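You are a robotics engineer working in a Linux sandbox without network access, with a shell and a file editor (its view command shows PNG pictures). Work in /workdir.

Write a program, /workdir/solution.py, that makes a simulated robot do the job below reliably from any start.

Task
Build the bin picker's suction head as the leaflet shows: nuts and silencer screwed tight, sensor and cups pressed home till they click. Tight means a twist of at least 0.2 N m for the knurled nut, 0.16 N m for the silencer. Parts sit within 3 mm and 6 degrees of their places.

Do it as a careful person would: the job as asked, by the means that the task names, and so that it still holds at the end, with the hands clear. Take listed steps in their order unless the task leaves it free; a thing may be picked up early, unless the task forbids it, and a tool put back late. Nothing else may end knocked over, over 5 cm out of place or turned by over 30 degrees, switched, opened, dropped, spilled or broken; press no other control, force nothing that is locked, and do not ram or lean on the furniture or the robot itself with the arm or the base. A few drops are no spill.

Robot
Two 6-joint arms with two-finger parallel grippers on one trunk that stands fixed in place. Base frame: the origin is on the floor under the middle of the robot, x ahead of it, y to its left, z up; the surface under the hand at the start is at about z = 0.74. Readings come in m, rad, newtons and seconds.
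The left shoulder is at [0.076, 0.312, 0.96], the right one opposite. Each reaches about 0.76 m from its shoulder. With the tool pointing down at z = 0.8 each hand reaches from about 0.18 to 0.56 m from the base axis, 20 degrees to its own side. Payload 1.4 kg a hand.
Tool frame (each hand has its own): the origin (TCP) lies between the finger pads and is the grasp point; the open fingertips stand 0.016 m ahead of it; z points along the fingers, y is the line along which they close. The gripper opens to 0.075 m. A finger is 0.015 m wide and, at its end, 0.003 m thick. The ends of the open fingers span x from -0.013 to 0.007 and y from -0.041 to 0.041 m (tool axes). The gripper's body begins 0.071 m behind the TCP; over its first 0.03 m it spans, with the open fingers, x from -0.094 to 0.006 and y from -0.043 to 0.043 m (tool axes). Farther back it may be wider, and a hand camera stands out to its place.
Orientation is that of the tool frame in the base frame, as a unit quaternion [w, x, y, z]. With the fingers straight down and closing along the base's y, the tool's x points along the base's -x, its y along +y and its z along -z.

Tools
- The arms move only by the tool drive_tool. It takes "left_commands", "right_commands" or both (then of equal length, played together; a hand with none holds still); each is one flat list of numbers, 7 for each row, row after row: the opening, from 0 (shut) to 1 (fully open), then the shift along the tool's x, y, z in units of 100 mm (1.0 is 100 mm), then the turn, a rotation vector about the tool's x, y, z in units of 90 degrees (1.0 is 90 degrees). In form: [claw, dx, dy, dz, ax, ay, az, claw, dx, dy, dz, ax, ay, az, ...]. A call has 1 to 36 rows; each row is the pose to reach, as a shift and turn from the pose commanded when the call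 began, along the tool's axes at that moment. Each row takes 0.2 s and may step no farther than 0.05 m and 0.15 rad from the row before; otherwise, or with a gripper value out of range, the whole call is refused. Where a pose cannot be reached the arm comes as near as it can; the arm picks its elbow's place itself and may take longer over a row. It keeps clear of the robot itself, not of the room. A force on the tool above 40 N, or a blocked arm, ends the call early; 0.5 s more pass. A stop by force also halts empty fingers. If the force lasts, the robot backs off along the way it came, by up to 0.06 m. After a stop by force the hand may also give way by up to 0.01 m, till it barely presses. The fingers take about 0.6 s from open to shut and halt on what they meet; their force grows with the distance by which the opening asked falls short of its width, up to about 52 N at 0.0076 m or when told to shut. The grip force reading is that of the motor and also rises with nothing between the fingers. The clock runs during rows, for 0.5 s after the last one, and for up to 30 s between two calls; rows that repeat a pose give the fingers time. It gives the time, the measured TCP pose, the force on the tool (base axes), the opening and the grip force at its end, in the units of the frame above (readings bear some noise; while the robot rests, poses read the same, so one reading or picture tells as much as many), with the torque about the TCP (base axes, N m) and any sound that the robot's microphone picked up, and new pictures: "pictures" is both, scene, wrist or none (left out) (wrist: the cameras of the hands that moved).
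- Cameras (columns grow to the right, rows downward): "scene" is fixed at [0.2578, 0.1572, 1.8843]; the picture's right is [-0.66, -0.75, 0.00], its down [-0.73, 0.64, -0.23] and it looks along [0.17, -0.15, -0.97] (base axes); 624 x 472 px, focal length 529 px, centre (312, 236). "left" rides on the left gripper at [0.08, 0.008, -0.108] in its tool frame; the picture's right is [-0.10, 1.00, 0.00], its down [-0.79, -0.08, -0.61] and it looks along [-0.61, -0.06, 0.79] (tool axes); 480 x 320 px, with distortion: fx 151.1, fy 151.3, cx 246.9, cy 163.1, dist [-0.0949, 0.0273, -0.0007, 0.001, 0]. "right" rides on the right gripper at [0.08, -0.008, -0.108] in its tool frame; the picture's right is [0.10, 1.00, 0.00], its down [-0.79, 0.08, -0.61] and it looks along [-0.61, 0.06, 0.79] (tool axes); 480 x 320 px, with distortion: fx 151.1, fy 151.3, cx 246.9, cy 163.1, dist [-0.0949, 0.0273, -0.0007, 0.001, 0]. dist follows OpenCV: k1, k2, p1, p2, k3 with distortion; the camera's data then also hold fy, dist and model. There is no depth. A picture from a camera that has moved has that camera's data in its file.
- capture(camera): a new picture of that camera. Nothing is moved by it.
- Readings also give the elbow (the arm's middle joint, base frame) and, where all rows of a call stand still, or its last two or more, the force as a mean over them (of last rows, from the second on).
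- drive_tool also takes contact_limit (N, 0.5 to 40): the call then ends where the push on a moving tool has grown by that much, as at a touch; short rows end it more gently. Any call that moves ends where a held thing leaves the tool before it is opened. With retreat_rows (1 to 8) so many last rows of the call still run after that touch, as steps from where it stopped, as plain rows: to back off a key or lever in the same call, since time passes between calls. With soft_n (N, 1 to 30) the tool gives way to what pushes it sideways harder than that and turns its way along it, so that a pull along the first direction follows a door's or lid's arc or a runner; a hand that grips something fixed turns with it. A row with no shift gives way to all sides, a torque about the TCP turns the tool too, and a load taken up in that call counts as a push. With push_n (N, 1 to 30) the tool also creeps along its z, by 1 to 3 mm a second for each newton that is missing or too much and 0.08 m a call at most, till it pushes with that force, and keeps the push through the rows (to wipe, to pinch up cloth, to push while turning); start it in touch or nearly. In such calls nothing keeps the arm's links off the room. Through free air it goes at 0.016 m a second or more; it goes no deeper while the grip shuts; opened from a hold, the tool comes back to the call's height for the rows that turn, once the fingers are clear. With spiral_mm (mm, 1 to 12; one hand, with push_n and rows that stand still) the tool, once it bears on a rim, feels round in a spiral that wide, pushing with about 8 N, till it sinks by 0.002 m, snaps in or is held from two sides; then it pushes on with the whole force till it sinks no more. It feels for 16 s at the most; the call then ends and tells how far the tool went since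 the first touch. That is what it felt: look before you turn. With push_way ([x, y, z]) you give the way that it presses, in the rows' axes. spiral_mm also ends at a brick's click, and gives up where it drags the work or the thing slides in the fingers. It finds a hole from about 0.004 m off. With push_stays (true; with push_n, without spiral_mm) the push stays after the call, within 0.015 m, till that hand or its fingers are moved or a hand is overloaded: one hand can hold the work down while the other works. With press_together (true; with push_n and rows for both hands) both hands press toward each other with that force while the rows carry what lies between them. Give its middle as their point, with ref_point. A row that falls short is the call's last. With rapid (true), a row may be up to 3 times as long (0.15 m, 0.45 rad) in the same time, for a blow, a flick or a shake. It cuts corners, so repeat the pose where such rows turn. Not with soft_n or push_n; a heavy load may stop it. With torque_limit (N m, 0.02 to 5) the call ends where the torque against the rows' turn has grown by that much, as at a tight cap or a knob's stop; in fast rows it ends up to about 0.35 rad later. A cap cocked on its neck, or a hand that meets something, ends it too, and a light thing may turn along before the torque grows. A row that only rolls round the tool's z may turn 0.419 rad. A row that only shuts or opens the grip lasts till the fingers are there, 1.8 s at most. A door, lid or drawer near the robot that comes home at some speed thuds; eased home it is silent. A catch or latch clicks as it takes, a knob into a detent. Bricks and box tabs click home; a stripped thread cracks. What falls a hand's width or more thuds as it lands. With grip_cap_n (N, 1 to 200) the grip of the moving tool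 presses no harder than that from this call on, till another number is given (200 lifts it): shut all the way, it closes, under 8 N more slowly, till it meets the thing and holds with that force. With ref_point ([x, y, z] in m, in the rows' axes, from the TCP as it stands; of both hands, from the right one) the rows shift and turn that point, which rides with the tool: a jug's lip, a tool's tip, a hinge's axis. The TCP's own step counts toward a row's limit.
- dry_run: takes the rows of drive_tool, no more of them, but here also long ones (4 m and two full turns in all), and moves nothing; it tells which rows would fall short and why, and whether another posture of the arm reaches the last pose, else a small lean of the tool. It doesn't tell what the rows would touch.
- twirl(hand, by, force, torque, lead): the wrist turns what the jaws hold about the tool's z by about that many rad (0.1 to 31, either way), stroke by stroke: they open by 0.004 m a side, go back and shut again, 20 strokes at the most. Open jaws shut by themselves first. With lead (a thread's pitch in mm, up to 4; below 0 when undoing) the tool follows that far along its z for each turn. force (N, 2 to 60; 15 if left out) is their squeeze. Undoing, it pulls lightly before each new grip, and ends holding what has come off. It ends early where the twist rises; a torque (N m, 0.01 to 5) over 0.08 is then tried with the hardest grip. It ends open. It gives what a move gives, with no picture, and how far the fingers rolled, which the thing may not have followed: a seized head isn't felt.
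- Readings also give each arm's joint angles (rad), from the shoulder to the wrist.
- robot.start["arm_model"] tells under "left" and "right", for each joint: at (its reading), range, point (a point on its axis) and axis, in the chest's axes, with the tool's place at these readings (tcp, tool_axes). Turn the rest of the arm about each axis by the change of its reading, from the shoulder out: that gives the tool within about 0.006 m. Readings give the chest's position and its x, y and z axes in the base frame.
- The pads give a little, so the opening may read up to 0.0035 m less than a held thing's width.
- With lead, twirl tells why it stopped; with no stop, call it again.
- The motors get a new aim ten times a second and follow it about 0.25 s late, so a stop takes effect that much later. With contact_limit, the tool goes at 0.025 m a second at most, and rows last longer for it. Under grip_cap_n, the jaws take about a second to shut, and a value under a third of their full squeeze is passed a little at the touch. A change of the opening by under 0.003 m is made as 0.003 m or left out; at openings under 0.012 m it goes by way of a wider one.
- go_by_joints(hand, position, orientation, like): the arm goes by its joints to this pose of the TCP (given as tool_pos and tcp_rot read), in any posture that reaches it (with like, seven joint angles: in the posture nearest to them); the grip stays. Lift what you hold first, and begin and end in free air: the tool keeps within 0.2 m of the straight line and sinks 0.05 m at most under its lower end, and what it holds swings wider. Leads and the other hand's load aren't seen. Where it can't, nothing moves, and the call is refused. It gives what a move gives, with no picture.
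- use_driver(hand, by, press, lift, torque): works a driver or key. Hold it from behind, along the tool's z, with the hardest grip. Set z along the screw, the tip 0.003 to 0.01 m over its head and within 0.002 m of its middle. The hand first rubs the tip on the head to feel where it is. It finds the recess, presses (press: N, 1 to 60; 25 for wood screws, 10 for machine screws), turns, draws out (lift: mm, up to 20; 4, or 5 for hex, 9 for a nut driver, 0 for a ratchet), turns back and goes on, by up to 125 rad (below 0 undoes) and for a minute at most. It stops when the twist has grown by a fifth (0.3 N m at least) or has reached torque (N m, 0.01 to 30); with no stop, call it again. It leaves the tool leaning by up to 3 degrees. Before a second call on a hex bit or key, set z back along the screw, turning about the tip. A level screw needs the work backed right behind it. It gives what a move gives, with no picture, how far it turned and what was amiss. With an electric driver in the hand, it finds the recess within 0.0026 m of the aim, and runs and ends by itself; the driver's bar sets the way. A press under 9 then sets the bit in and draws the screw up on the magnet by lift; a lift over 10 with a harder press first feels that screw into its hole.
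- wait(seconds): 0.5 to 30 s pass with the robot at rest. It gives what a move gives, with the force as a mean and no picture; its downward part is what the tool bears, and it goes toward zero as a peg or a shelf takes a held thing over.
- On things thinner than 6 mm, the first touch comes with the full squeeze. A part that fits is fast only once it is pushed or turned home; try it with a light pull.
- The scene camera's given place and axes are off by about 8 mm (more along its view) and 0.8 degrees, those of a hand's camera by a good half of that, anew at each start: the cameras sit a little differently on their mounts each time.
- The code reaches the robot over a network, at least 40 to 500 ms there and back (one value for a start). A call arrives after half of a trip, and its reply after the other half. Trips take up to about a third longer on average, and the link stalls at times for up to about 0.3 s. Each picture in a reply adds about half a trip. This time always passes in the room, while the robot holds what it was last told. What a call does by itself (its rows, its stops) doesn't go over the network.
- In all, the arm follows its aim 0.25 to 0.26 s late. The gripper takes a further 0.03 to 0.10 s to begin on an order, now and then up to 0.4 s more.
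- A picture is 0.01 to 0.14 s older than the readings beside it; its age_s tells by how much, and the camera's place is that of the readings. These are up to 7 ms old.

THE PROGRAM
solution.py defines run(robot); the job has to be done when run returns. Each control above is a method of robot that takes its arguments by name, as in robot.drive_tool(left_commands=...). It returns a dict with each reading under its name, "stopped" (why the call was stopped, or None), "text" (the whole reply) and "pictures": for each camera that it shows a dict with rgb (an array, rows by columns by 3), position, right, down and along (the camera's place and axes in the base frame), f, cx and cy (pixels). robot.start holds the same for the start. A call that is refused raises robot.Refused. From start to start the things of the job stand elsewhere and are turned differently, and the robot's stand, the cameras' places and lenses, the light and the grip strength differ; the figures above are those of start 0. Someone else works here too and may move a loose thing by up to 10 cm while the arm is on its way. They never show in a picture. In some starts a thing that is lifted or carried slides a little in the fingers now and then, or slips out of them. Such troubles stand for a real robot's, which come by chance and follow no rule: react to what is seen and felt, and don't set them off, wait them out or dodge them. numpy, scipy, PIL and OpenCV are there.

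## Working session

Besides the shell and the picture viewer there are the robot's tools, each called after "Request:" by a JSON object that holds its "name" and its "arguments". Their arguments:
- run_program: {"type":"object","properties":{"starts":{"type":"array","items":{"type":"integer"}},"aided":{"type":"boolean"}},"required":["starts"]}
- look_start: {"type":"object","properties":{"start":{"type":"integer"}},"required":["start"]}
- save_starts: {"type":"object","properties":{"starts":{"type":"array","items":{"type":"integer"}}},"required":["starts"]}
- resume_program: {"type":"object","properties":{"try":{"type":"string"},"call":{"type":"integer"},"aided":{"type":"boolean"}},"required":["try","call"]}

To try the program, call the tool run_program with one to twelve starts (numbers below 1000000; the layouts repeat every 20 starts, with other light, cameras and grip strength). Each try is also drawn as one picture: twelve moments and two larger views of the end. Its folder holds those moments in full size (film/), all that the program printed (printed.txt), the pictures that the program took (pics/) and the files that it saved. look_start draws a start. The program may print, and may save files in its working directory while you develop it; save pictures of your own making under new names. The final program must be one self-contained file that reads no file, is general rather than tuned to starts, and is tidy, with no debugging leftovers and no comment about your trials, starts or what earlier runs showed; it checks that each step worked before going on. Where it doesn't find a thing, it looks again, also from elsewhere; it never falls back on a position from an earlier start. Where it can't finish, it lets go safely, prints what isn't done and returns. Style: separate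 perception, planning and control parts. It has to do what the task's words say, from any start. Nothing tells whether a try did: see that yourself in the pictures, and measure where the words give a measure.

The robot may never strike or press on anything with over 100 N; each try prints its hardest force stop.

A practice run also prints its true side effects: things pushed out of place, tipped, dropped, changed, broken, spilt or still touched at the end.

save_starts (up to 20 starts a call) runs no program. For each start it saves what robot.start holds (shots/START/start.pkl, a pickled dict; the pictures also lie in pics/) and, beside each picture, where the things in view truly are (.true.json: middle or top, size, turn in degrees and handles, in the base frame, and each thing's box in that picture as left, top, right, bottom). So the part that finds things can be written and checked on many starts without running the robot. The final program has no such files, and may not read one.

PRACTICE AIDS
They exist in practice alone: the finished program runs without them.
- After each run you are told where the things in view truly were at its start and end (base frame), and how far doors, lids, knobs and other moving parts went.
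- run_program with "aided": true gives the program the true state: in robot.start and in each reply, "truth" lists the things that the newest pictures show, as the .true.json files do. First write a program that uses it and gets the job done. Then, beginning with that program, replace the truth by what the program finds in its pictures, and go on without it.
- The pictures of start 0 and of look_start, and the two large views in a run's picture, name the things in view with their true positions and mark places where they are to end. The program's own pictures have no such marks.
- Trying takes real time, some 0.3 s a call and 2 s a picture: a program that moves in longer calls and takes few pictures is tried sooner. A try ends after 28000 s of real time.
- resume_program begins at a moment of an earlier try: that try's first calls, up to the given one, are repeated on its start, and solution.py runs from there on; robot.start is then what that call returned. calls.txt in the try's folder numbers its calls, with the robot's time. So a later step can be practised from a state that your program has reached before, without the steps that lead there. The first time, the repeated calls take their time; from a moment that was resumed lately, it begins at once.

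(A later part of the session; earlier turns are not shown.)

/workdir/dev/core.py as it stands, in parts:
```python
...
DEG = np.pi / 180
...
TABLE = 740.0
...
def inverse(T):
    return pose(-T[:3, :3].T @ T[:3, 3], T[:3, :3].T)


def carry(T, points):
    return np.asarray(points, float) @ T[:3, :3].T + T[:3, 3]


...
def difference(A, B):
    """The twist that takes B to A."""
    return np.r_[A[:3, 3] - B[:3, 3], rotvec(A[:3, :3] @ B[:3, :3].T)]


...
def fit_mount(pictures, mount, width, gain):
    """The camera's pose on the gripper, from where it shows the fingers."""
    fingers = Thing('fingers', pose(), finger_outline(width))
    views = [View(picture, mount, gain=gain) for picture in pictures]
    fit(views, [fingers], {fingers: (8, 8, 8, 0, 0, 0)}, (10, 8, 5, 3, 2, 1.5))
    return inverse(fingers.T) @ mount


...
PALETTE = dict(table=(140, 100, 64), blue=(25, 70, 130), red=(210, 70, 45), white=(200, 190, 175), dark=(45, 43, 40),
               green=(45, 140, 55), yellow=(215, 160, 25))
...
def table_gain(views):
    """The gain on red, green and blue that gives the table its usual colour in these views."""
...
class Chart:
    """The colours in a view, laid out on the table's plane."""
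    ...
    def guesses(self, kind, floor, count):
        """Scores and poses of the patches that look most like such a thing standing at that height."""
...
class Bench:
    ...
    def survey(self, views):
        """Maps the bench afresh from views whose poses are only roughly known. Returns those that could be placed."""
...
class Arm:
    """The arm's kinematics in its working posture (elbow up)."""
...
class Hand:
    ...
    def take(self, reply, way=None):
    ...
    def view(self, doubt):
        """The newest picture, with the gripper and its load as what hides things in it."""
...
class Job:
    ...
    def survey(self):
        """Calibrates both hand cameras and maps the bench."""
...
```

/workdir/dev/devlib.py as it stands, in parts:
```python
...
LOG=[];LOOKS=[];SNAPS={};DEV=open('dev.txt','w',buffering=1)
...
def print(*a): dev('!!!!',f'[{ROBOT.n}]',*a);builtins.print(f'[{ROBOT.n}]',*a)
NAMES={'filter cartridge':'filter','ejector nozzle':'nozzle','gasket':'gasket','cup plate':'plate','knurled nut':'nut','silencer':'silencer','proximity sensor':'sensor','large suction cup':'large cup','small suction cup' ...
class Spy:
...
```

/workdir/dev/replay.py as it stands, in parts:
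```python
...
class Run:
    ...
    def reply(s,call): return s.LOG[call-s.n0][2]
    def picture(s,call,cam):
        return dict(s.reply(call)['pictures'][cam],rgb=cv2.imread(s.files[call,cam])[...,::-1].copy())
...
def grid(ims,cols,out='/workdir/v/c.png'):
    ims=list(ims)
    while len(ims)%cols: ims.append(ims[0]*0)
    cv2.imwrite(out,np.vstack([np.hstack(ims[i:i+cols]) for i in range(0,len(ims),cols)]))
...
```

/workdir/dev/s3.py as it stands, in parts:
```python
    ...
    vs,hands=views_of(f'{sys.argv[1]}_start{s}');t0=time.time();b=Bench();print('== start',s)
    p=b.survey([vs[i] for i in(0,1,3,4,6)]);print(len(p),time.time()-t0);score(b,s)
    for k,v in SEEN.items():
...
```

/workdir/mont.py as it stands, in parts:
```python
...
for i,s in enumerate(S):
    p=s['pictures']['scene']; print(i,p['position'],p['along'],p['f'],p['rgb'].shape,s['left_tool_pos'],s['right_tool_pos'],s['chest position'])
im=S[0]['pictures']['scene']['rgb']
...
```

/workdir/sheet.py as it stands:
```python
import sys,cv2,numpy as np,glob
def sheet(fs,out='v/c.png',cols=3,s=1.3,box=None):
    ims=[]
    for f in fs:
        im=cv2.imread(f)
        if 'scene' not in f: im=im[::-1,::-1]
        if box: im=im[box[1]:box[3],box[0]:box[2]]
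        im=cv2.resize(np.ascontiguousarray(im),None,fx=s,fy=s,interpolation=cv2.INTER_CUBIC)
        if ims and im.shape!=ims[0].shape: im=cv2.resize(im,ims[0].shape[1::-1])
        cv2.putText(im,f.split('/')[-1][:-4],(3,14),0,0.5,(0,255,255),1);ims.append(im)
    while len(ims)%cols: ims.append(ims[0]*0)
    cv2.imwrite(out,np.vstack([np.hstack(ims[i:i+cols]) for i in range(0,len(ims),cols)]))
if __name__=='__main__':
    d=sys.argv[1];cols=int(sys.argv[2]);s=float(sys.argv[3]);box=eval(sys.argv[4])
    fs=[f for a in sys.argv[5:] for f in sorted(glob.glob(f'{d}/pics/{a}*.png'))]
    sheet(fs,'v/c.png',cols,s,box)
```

```bash
cd /workdir/runs && awk '/fit \(.filter., -60/,/call 123/' 018_start1/dev.txt | cut -c1-200 | head -62
```

```text
######## fit ('filter', -60) call 38 t=128 cpu=17 real=137
---- pick filter [473.9 -393.7 744.0] r c=1.2 ln=30 h=-13>[29]
[39] r move q=0.97 sur=[-0.5 -0.7 0.1] filter:0.94 w=30.8 F=[-1.8 -1.0 1.1] Mz=0.04 off=[-1.0 0.2 -1.7] [0.3 -0.2 -0.3] TRUE=[ 476 -390  757] 0/-90 e-t=[-0.9 -0.8 -0.0]
[40] r settle q=0.93 sur=[-0.2 0.6 0.3] filter:0.91 w=30.8 F=[-0.7 -0.3 0.8] Mz=-0.02 off=[0.9 0.2 -0.2] [0.3 0.2 -0.2] TRUE=[ 476 -390  757] 0/-90 e-t=[-0.9 -0.8 0.0]
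[41] r pick q=0.93 sur=[0.2 0.2 -0.3] filter:0.68 w=16.7 F=[-0.1 -0.4 0.4] Mz=0.01 TRUE=[ 477 -389  757] 1/-89 e-t=[-1.6 -1.1 0.3]
[42] r move q=0.81 sur=[-0.9 1.9 0.1]  w=16.7 F=[-2.4 -0.3 -0.6] Mz=-0.01 off=[-1.0 1.6 7.7] [0.3 -0.6 0.2] TRUE=[565  -9 845] 1/-48 e-t=[-0.3 0.2 -0.2]
      load q=0.76 moved=[0.1 0.0 0.5] [0.0 -0.0 0.0] foot=[566.5 -12.2 832.2] rv=[0.1 -0.7 41.7] e-t=[-0.3 0.2 0.2]
[43] r settle q=0.75 sur=[0.5 -1.1 -0.0]  w=16.7 F=[-3.9 -1.1 0.1] Mz=-0.02 off=[0.7 -1.5 -1.3] [-0.2 0.5 0.0] TRUE=[566 -12 821] 1/-48 e-t=[0.0 -0.0 0.6]
      load q=0.67 moved=[0.0 -0.1 -0.1] [-0.0 0.0 0.0] foot=[567.5 -15.7 808.5] rv=[0.0 0.5 41.6] e-t=[0.0 -0.1 0.5]
[44] r settle q=0.77 sur=[0.3 -1.2 -0.9]  w=16.7 F=[8.8 4.4 -0.2] Mz=0.03 off=[1.0 -1.0 -0.5] [-0.1 -0.1 -0.0] TRUE=[567 -11 822] 1/-48 e-t=[-0.5 -0.6 0.5]
      load q=0.72 moved=[-0.0 -0.0 -0.0] [-0.0 0.0 -0.0] foot=[568.2 -15.2 809.5] rv=[-0.2 0.0 41.5] e-t=[-0.5 -0.6 0.5]
[45] r enter q=0.72 sur=[0.6 0.6 0.7]  w=16.7 F=[0.3 -0.8 0.8] Mz=0.02 off=[-0.1 0.1 -5.2] [-0.4 0.8 -0.1] TRUE=[565 -11 810] 1/-48 e-t=[0.1 0.5 -0.3]
      load q=0.95 moved=[0.0 -0.0 -0.1] [-0.0 0.0 0.0] foot=[566.6 -14.2 796.6] rv=[-0.1 0.9 41.5] e-t=[0.1 0.5 -0.4]
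[46] r release q=0.77 sur=[0.1 -0.2 0.3] filter:0.93 w=26.6 F=[-1.2 -0.8 0.2] Mz=-0.03 off=[1.8 0.6 -0.1] [-0.1 0.1 -0.1] TRUE=[566 -11 801] 0/-48 e-t=[-0.3 0.3 0.3]
######## fit ('gasket', 0) call 46 t=152 cpu=18 real=160
---- pick gasket [579.3 -309.9 754.0] r c=1.3 ln=45 h=-0>
[47] r move q=0.67 sur=[0.4 -2.1 1.3] gasket:0.97 w=34.7 F=[-0.1 -1.1 0.0] Mz=-0.02 off=[-0.5 -2.3 0.1] [0.1 0.0 -0.3] TRUE=[ 581 -305  756] 0/-90 e-t=[-0.2 -1.5 -0.1]
[48] r settle q=0.95 sur=[0.0 0.5 -0.0] gasket:0.91 w=34.7 F=[-2.0 -0.9 0.7] Mz=0.03 off=[0.3 1.2 -0.7] [0.1 0.6 0.4] TRUE=[ 581 -305  756] 0/-90 e-t=[-0.3 -1.8 0.1]
[49] r pick w=34.7 F=[-0.2 -0.3 1.8] Mz=-0.05 off=[-2.6 0.6 -4.6] [0.1 0.6 0.2]
[50] r pick q=0.90 sur=[0.4 -0.2 0.1] gasket:1.00 w=17.6 F=[0.3 0.1 2.0] Mz=0.06 TRUE=[ 581 -305  756] 0/-90 e-t=[-0.7 -2.5 -0.3]
[51] r move q=0.71 sur=[-1.6 2.1 0.4]  w=17.6 F=[-1.0 -1.2 -0.6] Mz=0.00 off=[-1.5 3.5 3.5] [0.7 -0.2 0.5] TRUE=[565  53 859] 1/-89 e-t=[-1.0 0.2 0.5]
      load q=0.95 moved=[0.1 -0.1 -0.3] [0.0 1.2 0.2] foot=[566.2 49.6 857.2] rv=[0.7 0.9 0.3] e-t=[-0.9 0.1 0.2]
[52] r settle q=0.74 sur=[0.5 -0.6 -0.1]  w=17.6 F=[-0.2 0.1 0.1] Mz=0.04 off=[1.7 0.2 2.6] [0.0 -0.3 -0.0] TRUE=[568  50 845] 1/-90 e-t=[-0.8 -0.3 -0.3]
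      load q=0.97 moved=[-0.1 -0.0 -0.0] [0.0 0.0 -0.0] foot=[569.3 46.2 842.7] rv=[0.0 -0.3 -0.5] e-t=[-0.8 -0.3 -0.3]
[53] r settle q=0.76 sur=[-0.1 -0.4 -0.2]  w=17.6 F=[-1.6 -1.8 -0.4] Mz=0.00 off=[0.6 -0.4 -0.2] [-0.1 -0.2 0.1] TRUE=[567  49 842] 1/-90 e-t=[-0.9 0.1 -0.2]
      load q=0.96 moved=[0.1 -0.0 -0.0] [-0.0 -0.0 -0.0] foot=[568.4 45.6 839.7] rv=[-0.1 -0.2 -0.4] e-t=[-0.7 0.1 -0.3]
[54] r enter q=0.86 sur=[0.4 -0.5 -0.2]  w=17.6 F=[7.6 4.8 -0.9] Mz=0.07 off=[-1.0 -0.7 -8.2] [-0.2 0.4 0.1] TRUE=[565  49 826] 0/-90 e-t=[-0.5 -0.3 -0.3]
      load q=0.91 moved=[-0.1 -0.0 -0.0] [0.0 0.0 0.0] foot=[566.5 45.2 823.7] rv=[-0.2 0.4 -0.3] e-t=[-0.6 -0.3 -0.3]
[55] r enter q=0.91 sur=[-0.5 0.0 -0.4]  w=17.6 F=[9.1 8.7 -2.0] Mz=-0.02 off=[0.8 0.0 -0.2] [-0.1 0.1 0.2] TRUE=[566  50 817] 0/-90 e-t=[0.3 -0.4 -0.3]
      load q=0.94 moved=[-0.5 -0.1 0.1] [0.0 -0.3 0.3] foot=[567.9 45.9 814.8] rv=[-0.0 -0.2 0.1] e-t=[-0.2 -0.6 -0.2]
[56] r release q=0.35 sur=[1.2 -3.0 -14.9] gasket:0.86 w=31.7 F=[-2.8 -2.3 -2.3] Mz=-0.01 off=[-4.7 -4.0 -30.2] [5.3 4.3 0.2] TRUE=[566  50 820] 7/-90 e-t=[-0.7 -0.4 -14.0]
######## fit ('plate', 0) call 56 t=182 cpu=20 real=193
---- pick plate [586.3 401.4 754.0] l c=0.6 ln=32 h=-1>
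[57] r move w=31.7 F=[-0.5 0.1 -0.5] Mz=-0.01 off=[-0.1 -1.2 0.6] [-0.1 -0.0 -0.0]
[58] l move q=0.80 sur=[3.2 -4.2 2.7] plate:0.76 w=64.6 F=[0.3 0.1 1.1] Mz=-0.01 off=[2.0 -4.7 3.4] [-0.5 -0.1 0.2] TRUE=[581 405 769] 0/-90 e-t=[-1.0 0.7 0.1]
[59] l settle q=0.95 sur=[1.3 -0.5 0.2] plate:0.75 w=64.6 F=[0.8 -0.2 1.1] Mz=-0.01 off=[1.8 -0.8 0.0] [0.1 -0.0 -0.1] TRUE=[581 405 769] 0/-90 e-t=[-0.3 0.5 0.1]
[60] l pick q=0.90 sur=[0.2 -0.5 0.3] plate:0.77 w=48.1 F=[-0.5 -0.6 0.4] Mz=0.05 TRUE=[581 405 769] 0/-90 e-t=[-0.1 0.3 0.1]
[61] l move q=0.72 sur=[-4.7 -5.1 -0.5]  w=48.1 F=[1.2 -0.3 -3.2] Mz=-0.03 off=[-5.9 -4.9 -0.0] [0.5 -2.1 -0.1] TRUE=[564  47 869] 0/-90 e-t=[-3.5 -2.2 0.1]
      load q=0.71 moved=[-0.1 -0.2 0.2] [-0.1 -0.4 0.2] foot=[563.1 41.2 854.3] rv=[0.4 -2.4 -0.4] e-t=[-3.6 -2.4 0.3]
[62] l settle q=0.66 sur=[-1.5 1.2 0.9]  w=48.1 F=[-2.5 1.5 -3.7] Mz=-0.01 off=[-1.6 2.3 0.9] [0.4 -1.2 0.2] TRUE=[569  54 855] 2/-90 e-t=[-4.6 -2.1 1.0]
      load q=0.74 moved=[0.1 -0.1 -0.0] [0.0 -0.1 0.0] foot=[566.9 48.5 840.9] rv=[0.4 -1.3 -0.2] e-t=[-4.5 -2.1 0.9]
[63] l settle q=0.63 sur=[-0.2 0.1 -0.4]  w=48.1 F=[7.3 -5.1 -1.6] Mz=0.05 off=[-0.6 1.8 -1.6] [0.1 0.1 -0.1] TRUE=[569  53 853] 4/-90 e-t=[-4.1 -1.7 0.4]
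      load q=0.74 moved=[-0.0 0.0 -0.0] [-0.0 0.1 0.0] foot=[566.9 47.8 838.4] rv=[0.1 0.2 -0.5] e-t=[-4.1 -1.7 0.4]
[64] l enter q=0.61 sur=[0.7 -2.0 0.8]  w=48.1 F=[-2.0 1.2 -1.3] Mz=0.04 off=[1.4 -1.2 2.3] [0.7 -0.3 0.4] TRUE=[571  53 849] 3/-90 e-t=[-3.9 -4.4 0.3]
      load q=0.70 moved=[-0.1 0.0 0.1] [-0.0 0.0 -0.0] foot=[569.2 45.2 834.4] rv=[0.7 -0.3 -0.1] e-t=[-4.0 -4.4 0.4]
[65] l enter w=48.1 F=[13.9 -7.9 -2.2] Mz=0.00 off=[0.4 0.7 -1.0] [0.4 0.2 -0.0]
[66] l settle q=0.64 sur=[-0.7 1.7 -1.2]  w=48.1 F=[3.2 -2.8 -2.5] Mz=0.04 off=[-0.8 1.4 -3.4] [-0.1 0.4 -0.5] TRUE=[569  52 851] 4/-91 e-t=[-4.5 -1.2 0.6]
      load q=0.72 moved=[0.1 0.1 -0.2] [-0.0 0.1 -0.0] foot=[566.6 47.4 836.5] rv=[-0.2 0.5 -1.0] e-t=[-4.3 -1.1 0.5]
[67] l settle q=0.66 sur=[0.9 1.2 0.5]  w=48.1 F=[-0.5 1.0 -2.3] Mz=-0.02 off=[1.0 1.8 2.2] [0.4 0.3 0.1] TRUE=[570  53 857] 3/-90 e-t=[-3.6 -1.5 0.2]
      load q=0.75 moved=[0.1 -0.0 0.1] [0.0 -0.3 -0.0] foot=[568.5 48.1 842.3] rv=[0.4 -0.0 -0.4] e-t=[-3.6 -1.5 0.3]
[68] l enter q=0.62 sur=[-0.1 -0.1 0.7]  w=48.1 F=[-1.1 1.0 -1.1] Mz=0.01 off=[-0.1 1.2 2.3] [0.3 -0.6 -0.3] TRUE=[570  53 849] 3/-90 e-t=[-4.4 -2.2 0.4]
      load q=0.71 moved=[-0.1 -0.0 0.0] [-0.0 0.1 0.0] foot=[567.8 47.4 834.4] rv=[0.3 -0.5 -0.7] e-t=[-4.4 -2.2 0.4]
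[69] l enter w=48.1 F=[-10.8 5.8 -6.5] Mz=0.02 off=[-0.7 1.9 1.0] [0.4 0.4 0.0]
[70] l settle q=0.68 sur=[-0.2 1.2 -0.1]  w=48.1 F=[-0.3 1.2 -3.7] Mz=-0.05 off=[0.1 0.2 0.7] [-0.2 -0.1 -0.3] TRUE=[571  50 855] 3/-90 e-t=[-4.1 -0.4 0.7]
      load q=0.73 moved=[0.0 0.0 -0.0] [0.0 -0.0 0.0] foot=[569.1 46.0 840.6] rv=[-0.2 -0.1 -0.7] e-t=[-4.1 -0.4 0.6]
[71] l enter q=0.68 sur=[0.1 -2.3 0.2]  w=48.1 F=[2.5 -1.8 0.2] Mz=-0.04 off=[0.6 -2.1 2.3] [0.6 -0.3 0.1] TRUE=[571  51 849] 3/-90 e-t=[-3.5 -3.4 0.3]
      load q=0.75 moved=[-0.1 -0.0 -0.1] [-0.0 0.3 0.0] foot=[569.6 44.2 834.2] rv=[0.5 0.0 -0.3] e-t=[-3.5 -3.4 0.2]
[72] l enter w=48.1 F=[13.2 -7.9 -0.6] Mz=0.05 off=[0.2 1.3 -0.7] [0.5 0.3 0.2]
[73] l settle q=0.71 sur=[-0.9 -1.3 -0.7]  w=48.1 F=[4.1 -3.6 -2.7] Mz=0.02 off=[-2.2 -1.1 -3.6] [0.5 0.6 0.2] TRUE=[566  52 851] 4/-90 e-t=[-4.3 -3.4 0.4]
      load q=0.70 moved=[-0.1 -0.0 0.1] [0.0 -0.2 0.0] foot=[563.6 45.2 836.5] rv=[0.6 0.5 -0.2] e-t=[-4.4 -3.5 0.5]
[74] l settle q=0.71 sur=[-0.6 -2.7 0.3]  w=48.1 F=[2.8 -2.9 -3.2] Mz=0.03 off=[-0.3 -2.6 -0.7] [0.9 -0.3 0.5] TRUE=[569  53 853] 3/-90 e-t=[-4.9 -5.8 1.3]
      load q=0.75 moved=[0.1 -0.0 -0.0] [0.0 -0.1 -0.0] foot=[566.3 44.0 839.3] rv=[0.9 -0.3 0.0] e-t=[-4.9 -5.8 1.3]
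```

```bash
cd /workdir/dev && python3 replay.py 018_start1 2 3 "(130,40,370,230)" -54 55 56 61 && grep -n "\[5[3-7]\]" -A0 ../runs/018_start1/dev.txt | head -0; sed -n 55,58p ../runs/018_start1/calls.txt | cut -c1-300
```

```text
55 174.4 s drive_tool
56 182.0 s drive_tool
57 187.1 s drive_tool
58 191.8 s drive_tool
```

View /workdir/v/c.png

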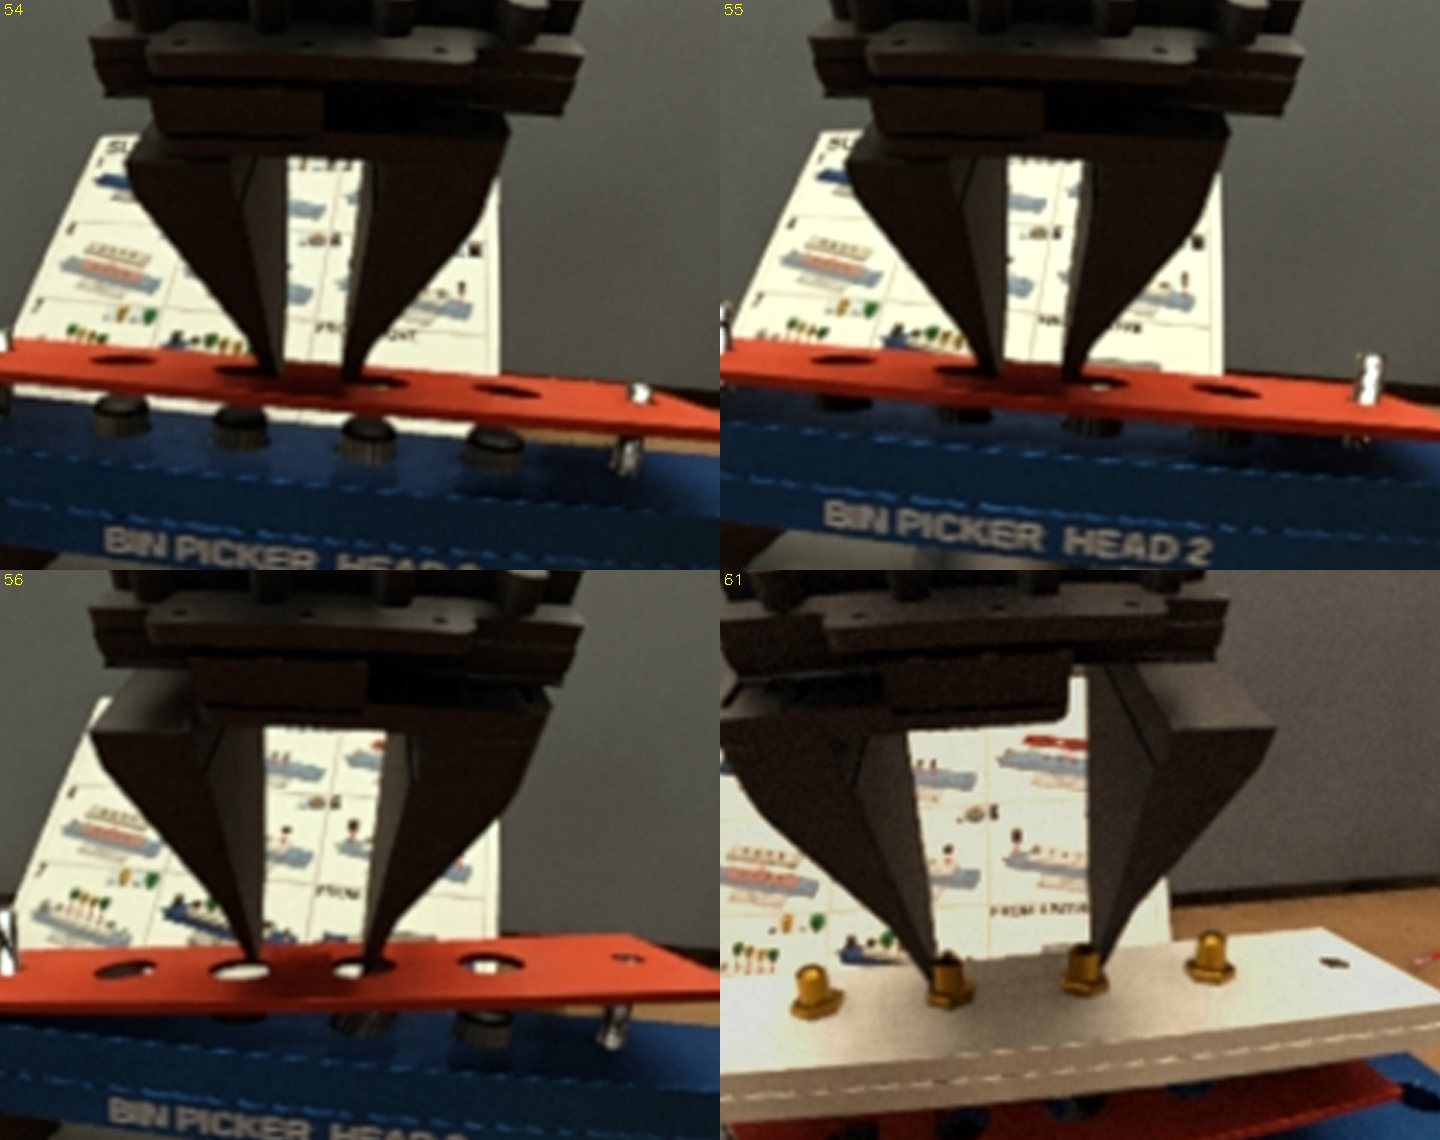

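```bash
cd /workdir/dev && python3 - <<'EOF'
from replay import *
r=Run('018_start1')
for c in (54,55,56,57):
    p=r.reply(c);print(c,p['time_s'],np.array(p['right_tool_pos'])*1e3,p['right_tcp_rot'],p['right_wrist_force'],p['right_moment'],p['right_width'],p.get('heard'),p['stopped'])
    for t in p.get('truth',[]):
        if t['name'] in('gasket','filter cartridge'): print('    ',t['name'],t['centre'],t['tilt'],t['yaw'])
print(np.array(r.LOG[56][1]['right_commands']).reshape(-1,7)*[75,100,100,100,90,90,90])
print(r.reply(56)['text'])
for c in (55,56):
    rec=r.rec(c);print(c,rec['pred'][:3,3],rec['true'][:3,3],rec['read'][:3,3], carry(inverse(rec['grip']),[[7,0,16],[-5,0,16]]))
EOF
python3 replay.py 018_start1 1 7 "(190,130,370,220)" -55 56
```

```text
54 172.7 [560.0 44.0 831.2] [0.353, -0.02, 0.935, -0.009] [7.6, 4.8, -0.9] [0.02, -0.02, 0.07] 0.0176 None None
     filter cartridge [0.566, 0.11, 0.801] 0 -55.0
     filter cartridge [0.566, 0.07, 0.801] 0 -59.0
     filter cartridge [0.566, 0.029, 0.801] 0 -56.0
     filter cartridge [0.566, -0.011, 0.801] 0 -48.0
     gasket [0.565, 0.049, 0.826] 0 -90.0
55 174.4 [562.6 44.4 822.4] [0.359, -0.019, 0.933, -0.007] [9.1, 8.7, -2.0] [0.01, 0.12, -0.02] 0.0176 None None
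     filter cartridge [0.566, 0.11, 0.801] 0 -55.0
     filter cartridge [0.567, 0.071, 0.801] 0 -58.0
     filter cartridge [0.567, 0.029, 0.801] 0 -57.0
     filter cartridge [0.566, -0.011, 0.801] 0 -48.0
     gasket [0.566, 0.05, 0.817] 0 -90.0
56 182.0 [557.0 42.0 835.2] [0.337, -0.022, 0.941, -0.006] [-2.8, -2.3, -2.3] [0.16, 0.02, -0.01] 0.0317 None None
     filter cartridge [0.566, 0.11, 0.801] 0 -55.0
     filter cartridge [0.566, 0.07, 0.801] 0 -57.0
     filter cartridge [0.565, 0.027, 0.811] 25 -33.0
     filter cartridge [0.566, -0.011, 0.801] 0 -48.0
     gasket [0.566, 0.05, 0.82] 7 -90.0
57 187.1 [345.5 -414.8 948.3] [0.11, 0.067, 0.992, 0.005] [-0.5, 0.1, -0.5] [0.0, 0.04, -0.01] 0.0317 None None
     filter cartridge [0.566, 0.11, 0.801] 0 -55.0
     filter cartridge [0.566, 0.07, 0.801] 0 -57.0
     filter cartridge [0.566, 0.026, 0.811] 28 -31.0
     filter cartridge [0.566, -0.011, 0.801] 0 -48.0
     gasket [0.567, 0.05, 0.82] 7 -90.0
[[0.0 -1.2 -0.6 -0.2 -0.2 0.1 -0.1]
 [0.0 -1.2 -0.6 -0.2 -0.2 0.1 -0.1]
 [31.6 -1.2 -0.6 -0.2 -0.2 0.1 -0.1]
 [31.6 -1.2 -0.6 -0.2 -0.2 0.1 -0.1]
 [31.6 -1.2 -0.6 -0.2 -0.2 0.1 -0.1]
 [31.6 -7.2 -1.1 -6.2 -0.2 0.1 -0.0]
 [31.6 -13.2 -1.5 -12.2 -0.3 0.0 0.0]
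 [31.6 -19.2 -1.9 -18.1 -0.4 -0.0 0.1]
 [31.6 -25.1 -2.4 -24.1 -0.4 -0.1 0.2]
 [31.6 -25.1 -2.4 -24.1 -0.4 -0.1 0.2]]
time_s: 182.0
left_tool_pos: [0.3371, 0.4254, 0.951]
left_tcp_rot: [0.15, -0.04, 0.987, 0.045]
left_wrist_force: [0.2, 0.0, -0.7]
left_moment: [0.02, -0.01, 0.0]
left_width: 0.0266
left_finger_force: 0.1
left_joint angles: [-0.391, -0.003, 0.0, 1.941, 0.89, 1.552, -0.309]
left_elbow: [0.077, 0.3068, 1.2239]
right_tool_pos: [0.557, 0.042, 0.8352]
right_tcp_rot: [0.337, -0.022, 0.941, -0.006]
right_wrist_force: [-2.8, -2.3, -2.3]
right_moment: [0.16, 0.02, -0.01]
right_width: 0.0317
right_finger_force: 0.0
right_joint angles: [0.679, 1.101, 0.0, 0.812, 0.656, 1.977, 0.511]
right_elbow: [0.2588, -0.14, 1.08]
right joints allow a turn about the tool's z of: [1.571, -2.618]
chest position: [-0.0, -0.0002, 0.9601]
chest axes: [[1.0, 0.0, 0.0], [0.0, 1.0, 0.0], [0.0, 0.0, 1.0]]
55 [560.6 46.2 827.4] [560.2 46.3 827.0] [562.6 44.4 822.4] [[-1.8 0.1 -4.0]
 [6.7 0.1 4.6]]
56 [554.2 45.3 839.7] [555.5 42.3 824.8] [557.0 42.0 835.2] [[-1.3 0.3 -4.0]
 [7.2 0.2 4.5]]
```

View /workdir/v/c.png

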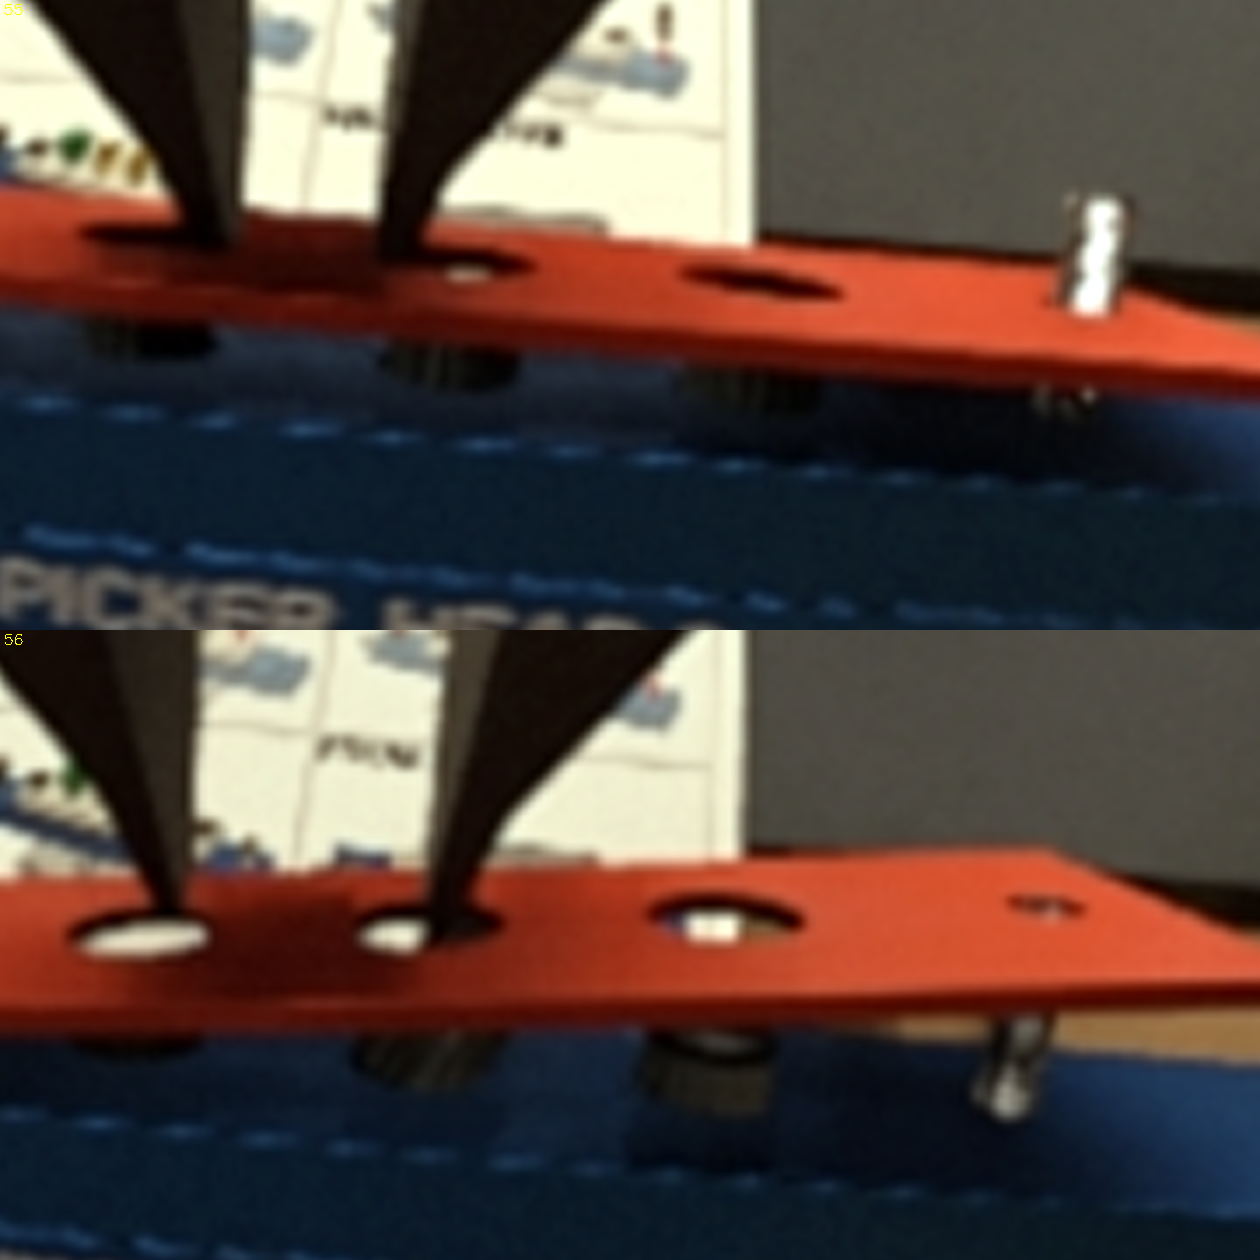

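```bash
cd /workdir && cut -c1-150 runs/018_start2/dev.txt | head -8; ls runs/018_start2/pics/*.png | sed 's/.*\///' | tr '\n' ' '; python3 sheet.py runs/018_start2 2 1.5 None 003 004 006 007
```

```text
[5] l move w=75.1 F=[0.8 0.4 0.9] Mz=0.01 off=[0.7 -1.1 -1.8] [0.2 -0.1 0.1]
[8] r move w=75.1 F=[1.5 -0.6 0.1] Mz=-0.02 off=[-0.1 0.4 -0.5] [-0.2 0.1 -0.1]
[9] l move q=0.96 sur=[1.8 1.1 2.5]  w=75.1 F=[-2.9 -0.9 -1.2] Mz=0.02 off=[2.6 -0.4 4.1] [-0.8 -0.3 0.4]
[10] l move w=75.1 F=[-5.7 -2.1 -3.2] Mz=0.05 off=[1.0 -2.3 -0.6] [-0.2 0.2 -0.2]
[11] r move q=0.80 sur=[-0.0 -2.7 -1.1]  w=75.1 F=[1.5 -0.3 0.3] Mz=-0.03 off=[-0.1 -2.7 -0.1] [0.3 -0.4 -0.3]
[12] r move w=75.1 F=[3.2 -0.7 0.7] Mz=0.05 off=[1.9 1.1 1.0] [0.1 -0.0 0.4]
[13] l move q=1.00 sur=[-0.0 0.7 0.1]  w=75.1 F=[0.8 -0.2 -0.3] Mz=-0.01 off=[1.9 0.1 3.6] [0.0 -0.3 0.2]
[14] l move w=75.1 F=[1.1 0.2 0.3] Mz=0.03 off=[-0.8 -0.6 -0.8] [0.0 0.3 0.0]
000_left.png 000_right.png 000_scene.png 001_left.png 002_right.png 004_left.png 005_left.png 008_right.png 010_right.png 013_left.png 016_right.png 019_left.png 022_right.png 025_left.png 028_right.png 031_left.png 034_right.png 037_left.png 040_right.png 043_left.png 045_right.png 
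```

View /workdir/v/c.png

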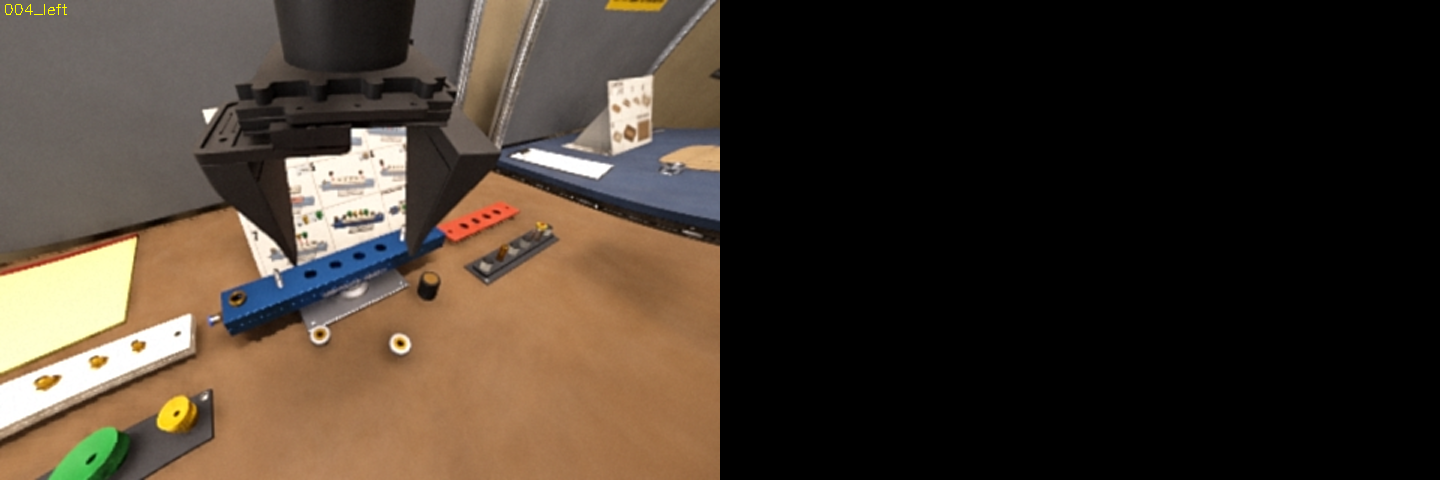

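```bash
cd /workdir/dev && cat > s2.py <<'EOF'
from replay import *
def views_of(run,last=7):
    r=Run(run);st=r.reply(0);vs=[];hands={}
    class Rb: start=dict(st,pictures={c:r.picture(0,c) for c in('left','right')})
    for side in('left','right'):
        h=Hand(Rb,side);calls=[c for (c,cam) in sorted(r.files) if cam==side and 0<c<=last];reps=[dict(r.reply(c),pictures={side:r.picture(c,side)}) for c in calls]
        def mk():
            out=[]
            for rep in reps: h.take(rep);out.append(h.view((8,8,8,.05,.05,.05)))
            return out
        h.gain=table_gain(mk()[:1]);h.mount=fit_mount([x['pictures'][side] for x in reps],h.mount,h.width,h.gain);hands[side]=h;vs+=mk()[1:]
    return vs,hands
EOF
sed -i 's/b.survey(\[vs\[i\] for i in(0,1,3,4,6)\])/b.survey(vs)/' s3.py
python3 s3.py 018 2 && python3 - <<'EOF'
from s2 import *
vs,h=views_of('018_start2');b=Bench();b.survey(vs);ims=[]
for v in vs:
    c=Chart(v);print([(round(float(s),2),T[:2,3]) for s,T in c.guesses('nut',TABLE,6)])
    im=(np.array(list(PALETTE.values()))[c.labels]*c.known[...,None]).astype(np.uint8)[...,::-1]
    ims.append(cv2.resize(np.ascontiguousarray(im.transpose(1,0,2)[::-1,::-1][40:160,120:300]),None,fx=3,fy=3,interpolation=0))
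grid(ims,2)
EOF
```

```text
== start 2
4 12.52660846710205
  gauge [0.6 -0.3 0.0] 0.3 missing ['nut'] gas(-1,-2) pla(-0,0) lar(-0,0) lar(-0,1) sma(-0,0) sma(-0,1) rac(0,-2) tra(-0,0) sen(1,-2) noz(-0,-2) fil(0,-2) fil(0,-2) fil(-0,-2) fil(0,-2) sil(-0,-1) nut(0,-1)
    rack (0.73, 478, -287)
    tray (0.94, 474, 384)
    sensor (0.68, 479, -351) (0.2, 479, -225) (0.04, 477, -182) (0.04, 477, -266) (0.01, 479, -392) (0.01, 478, -308)
    nozzle (0.79, 477, -224) (0.24, 478, -266) (0.18, 479, -392) (0.18, 478, -308) (0.13, 477, -183)
    filter (0.63, 479, -393) (0.61, 477, -182) (0.6, 478, -266) (0.59, 478, -309)
    silencer (0.91, 492, -57) (0.9, 492, -57) (0.21, 468, 265) (0.19, 483, -36) (0.16, 573, 261) (0.15, 471, -148)
    nut (0.71, 438, 39) (0.36, 608, 293) (0.36, 608, 293) (0.28, 610, 523) (0.28, 610, 379) (0.28, 609, 523)
[(0.62, array([441.1, 38.4])), (0.58, array([544.5, 49.9])), (0.58, array([576.0, 302.4])), (0.57, array([613.3, 302.4])), (0.53, array([670.7, 405.7])), (0.52, array([613.3, 431.6]))]
[(0.6, array([702.3, -260.7])), (0.55, array([576.0, 292.9])), (0.55, array([613.3, 292.9])), (0.55, array([573.2, 525.3])), (0.51, array([610.5, 525.3])), (0.48, array([441.2, 37.6]))]
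[(0.7, array([438.3, 42.2])), (0.6, array([521.5, -23.7])), (0.57, array([567.4, 314.8])), (0.53, array([667.8, 395.1])), (0.53, array([544.5, 50.9])), (0.48, array([664.9, -233.1]))]
[(0.53, array([664.9, -235.5])), (0.53, array([673.5, 398.1])), (0.51, array([541.7, 54.0])), (0.5, array([438.4, 42.6])), (0.47, array([621.9, 13.9])), (0.46, array([659.2, -158.1]))]
```

View /workdir/v/c.png

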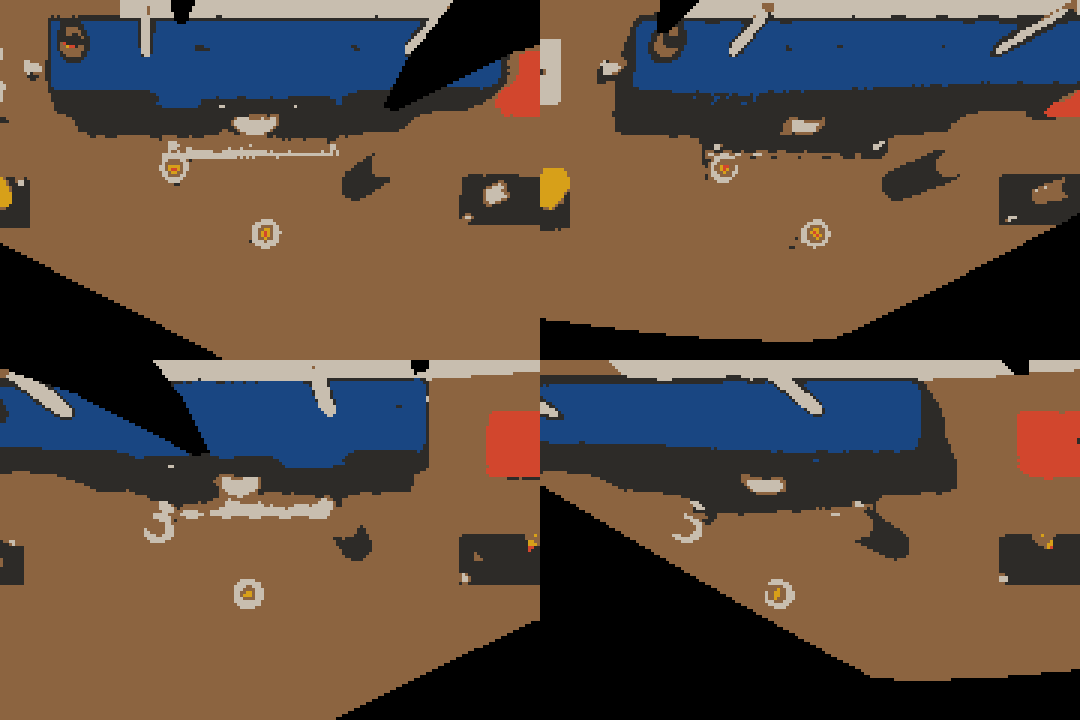

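```bash
cd /workdir/dev && python3 replay.py 018_start0 2 2 "(60,90,420,320)" 9 15 16 18; python3 - <<'EOF'
from replay import *
for s in (0,1,3):
  r=Run(f'018_start{s}');print(s)
  for rec in r.LOOKS[:4]+r.LOOKS[20:60:10]:
    d=difference(rec['true'],rec['read']);w=carry(rec['true'],Arm.WRIST_IN_TOOL)-carry(rec['read'],Arm.WRIST_IN_TOOL);print(' ',rec['call'],rec['side'],rec['read'][:3,3],d[:3],d[3:]/DEG,'wrist',w)
EOF
```

```text
0
  9 left [462.5 -174.3 922.6] [-2.7 9.6 33.6] [-8.9 -7.6 -0.7] wrist [-21.6 33.3 16.1]
  11 right [440.3 -253.9 937.9] [-0.8 -1.3 2.3] [-1.8 -1.4 0.8] wrist [-5.1 3.9 1.8]
  15 left [445.7 -190.0 964.9] [-3.4 -13.2 11.4] [-4.9 -1.5 -0.6] wrist [-6.7 -0.0 4.3]
  16 left [456.0 -199.0 899.2] [-11.9 -5.2 5.8] [-4.7 -1.8 -0.6] wrist [-15.8 7.5 -1.4]
1
  9 left [472.8 -226.1 832.1] [-4.0 13.9 -20.5] [-0.1 7.2 1.9] wrist [11.4 12.1 -12.4]
  10 left [472.7 -235.9 808.5] [-2.2 15.6 -20.9] [-0.2 7.2 2.0] wrist [12.8 13.7 -12.8]
  11 left [472.8 -236.2 807.8] [-2.4 15.4 -21.6] [-0.1 7.1 2.0] wrist [12.4 13.5 -13.5]
  12 left [563.6 206.1 885.2] [1.6 0.4 -13.7] [-5.3 4.7 2.1] wrist [12.6 9.6 -6.8]
  30 right [564.0 60.6 821.9] [-1.7 1.4 4.6] [1.2 -2.2 -2.6] wrist [-9.6 0.9 1.5]
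  40 right [474.7 -387.8 770.8] [-4.7 -4.5 7.0] [-0.6 -2.6 -3.2] wrist [-12.0 -0.6 5.1]
  51 right [561.0 46.5 864.5] [-2.8 3.0 5.0] [1.5 -3.2 -2.3] wrist [-11.5 2.4 0.4]
  62 left [571.8 46.8 891.6] [-7.3 1.6 -12.1] [-2.6 1.2 3.8] wrist [-3.8 5.3 -10.7]
3
  9 left [474.7 -216.4 815.1] [-5.5 1.4 -2.0] [-0.9 -0.4 0.9] wrist [-7.5 2.7 -3.4]
  10 left [475.5 -216.7 785.7] [-4.9 1.8 -2.1] [-1.1 -0.4 0.7] wrist [-6.9 3.8 -3.8]
  11 left [475.3 -220.3 792.1] [-3.2 3.4 -2.5] [-1.0 -0.4 0.9] wrist [-5.4 5.1 -4.2]
  12 left [475.7 -220.9 794.9] [-3.6 3.2 -1.8] [-0.9 -0.4 1.0] wrist [-5.8 4.5 -3.3]
  31 right [468.1 -262.9 806.7] [-3.1 -0.7 -0.2] [-1.2 0.7 0.0] wrist [-1.1 2.4 1.0]
  41 right [473.6 -306.5 776.1] [-3.5 1.0 0.2] [-1.0 0.8 -0.1] wrist [-1.3 4.0 1.1]
  51 right [562.5 -11.6 845.0] [0.2 -2.1 -2.8] [-2.2 0.1 0.1] wrist [0.7 3.9 -1.6]
  62 right [555.7 53.5 834.5] [1.9 -4.4 -3.7] [-2.5 -0.2 -0.2] wrist [1.4 2.5 -3.9]
```

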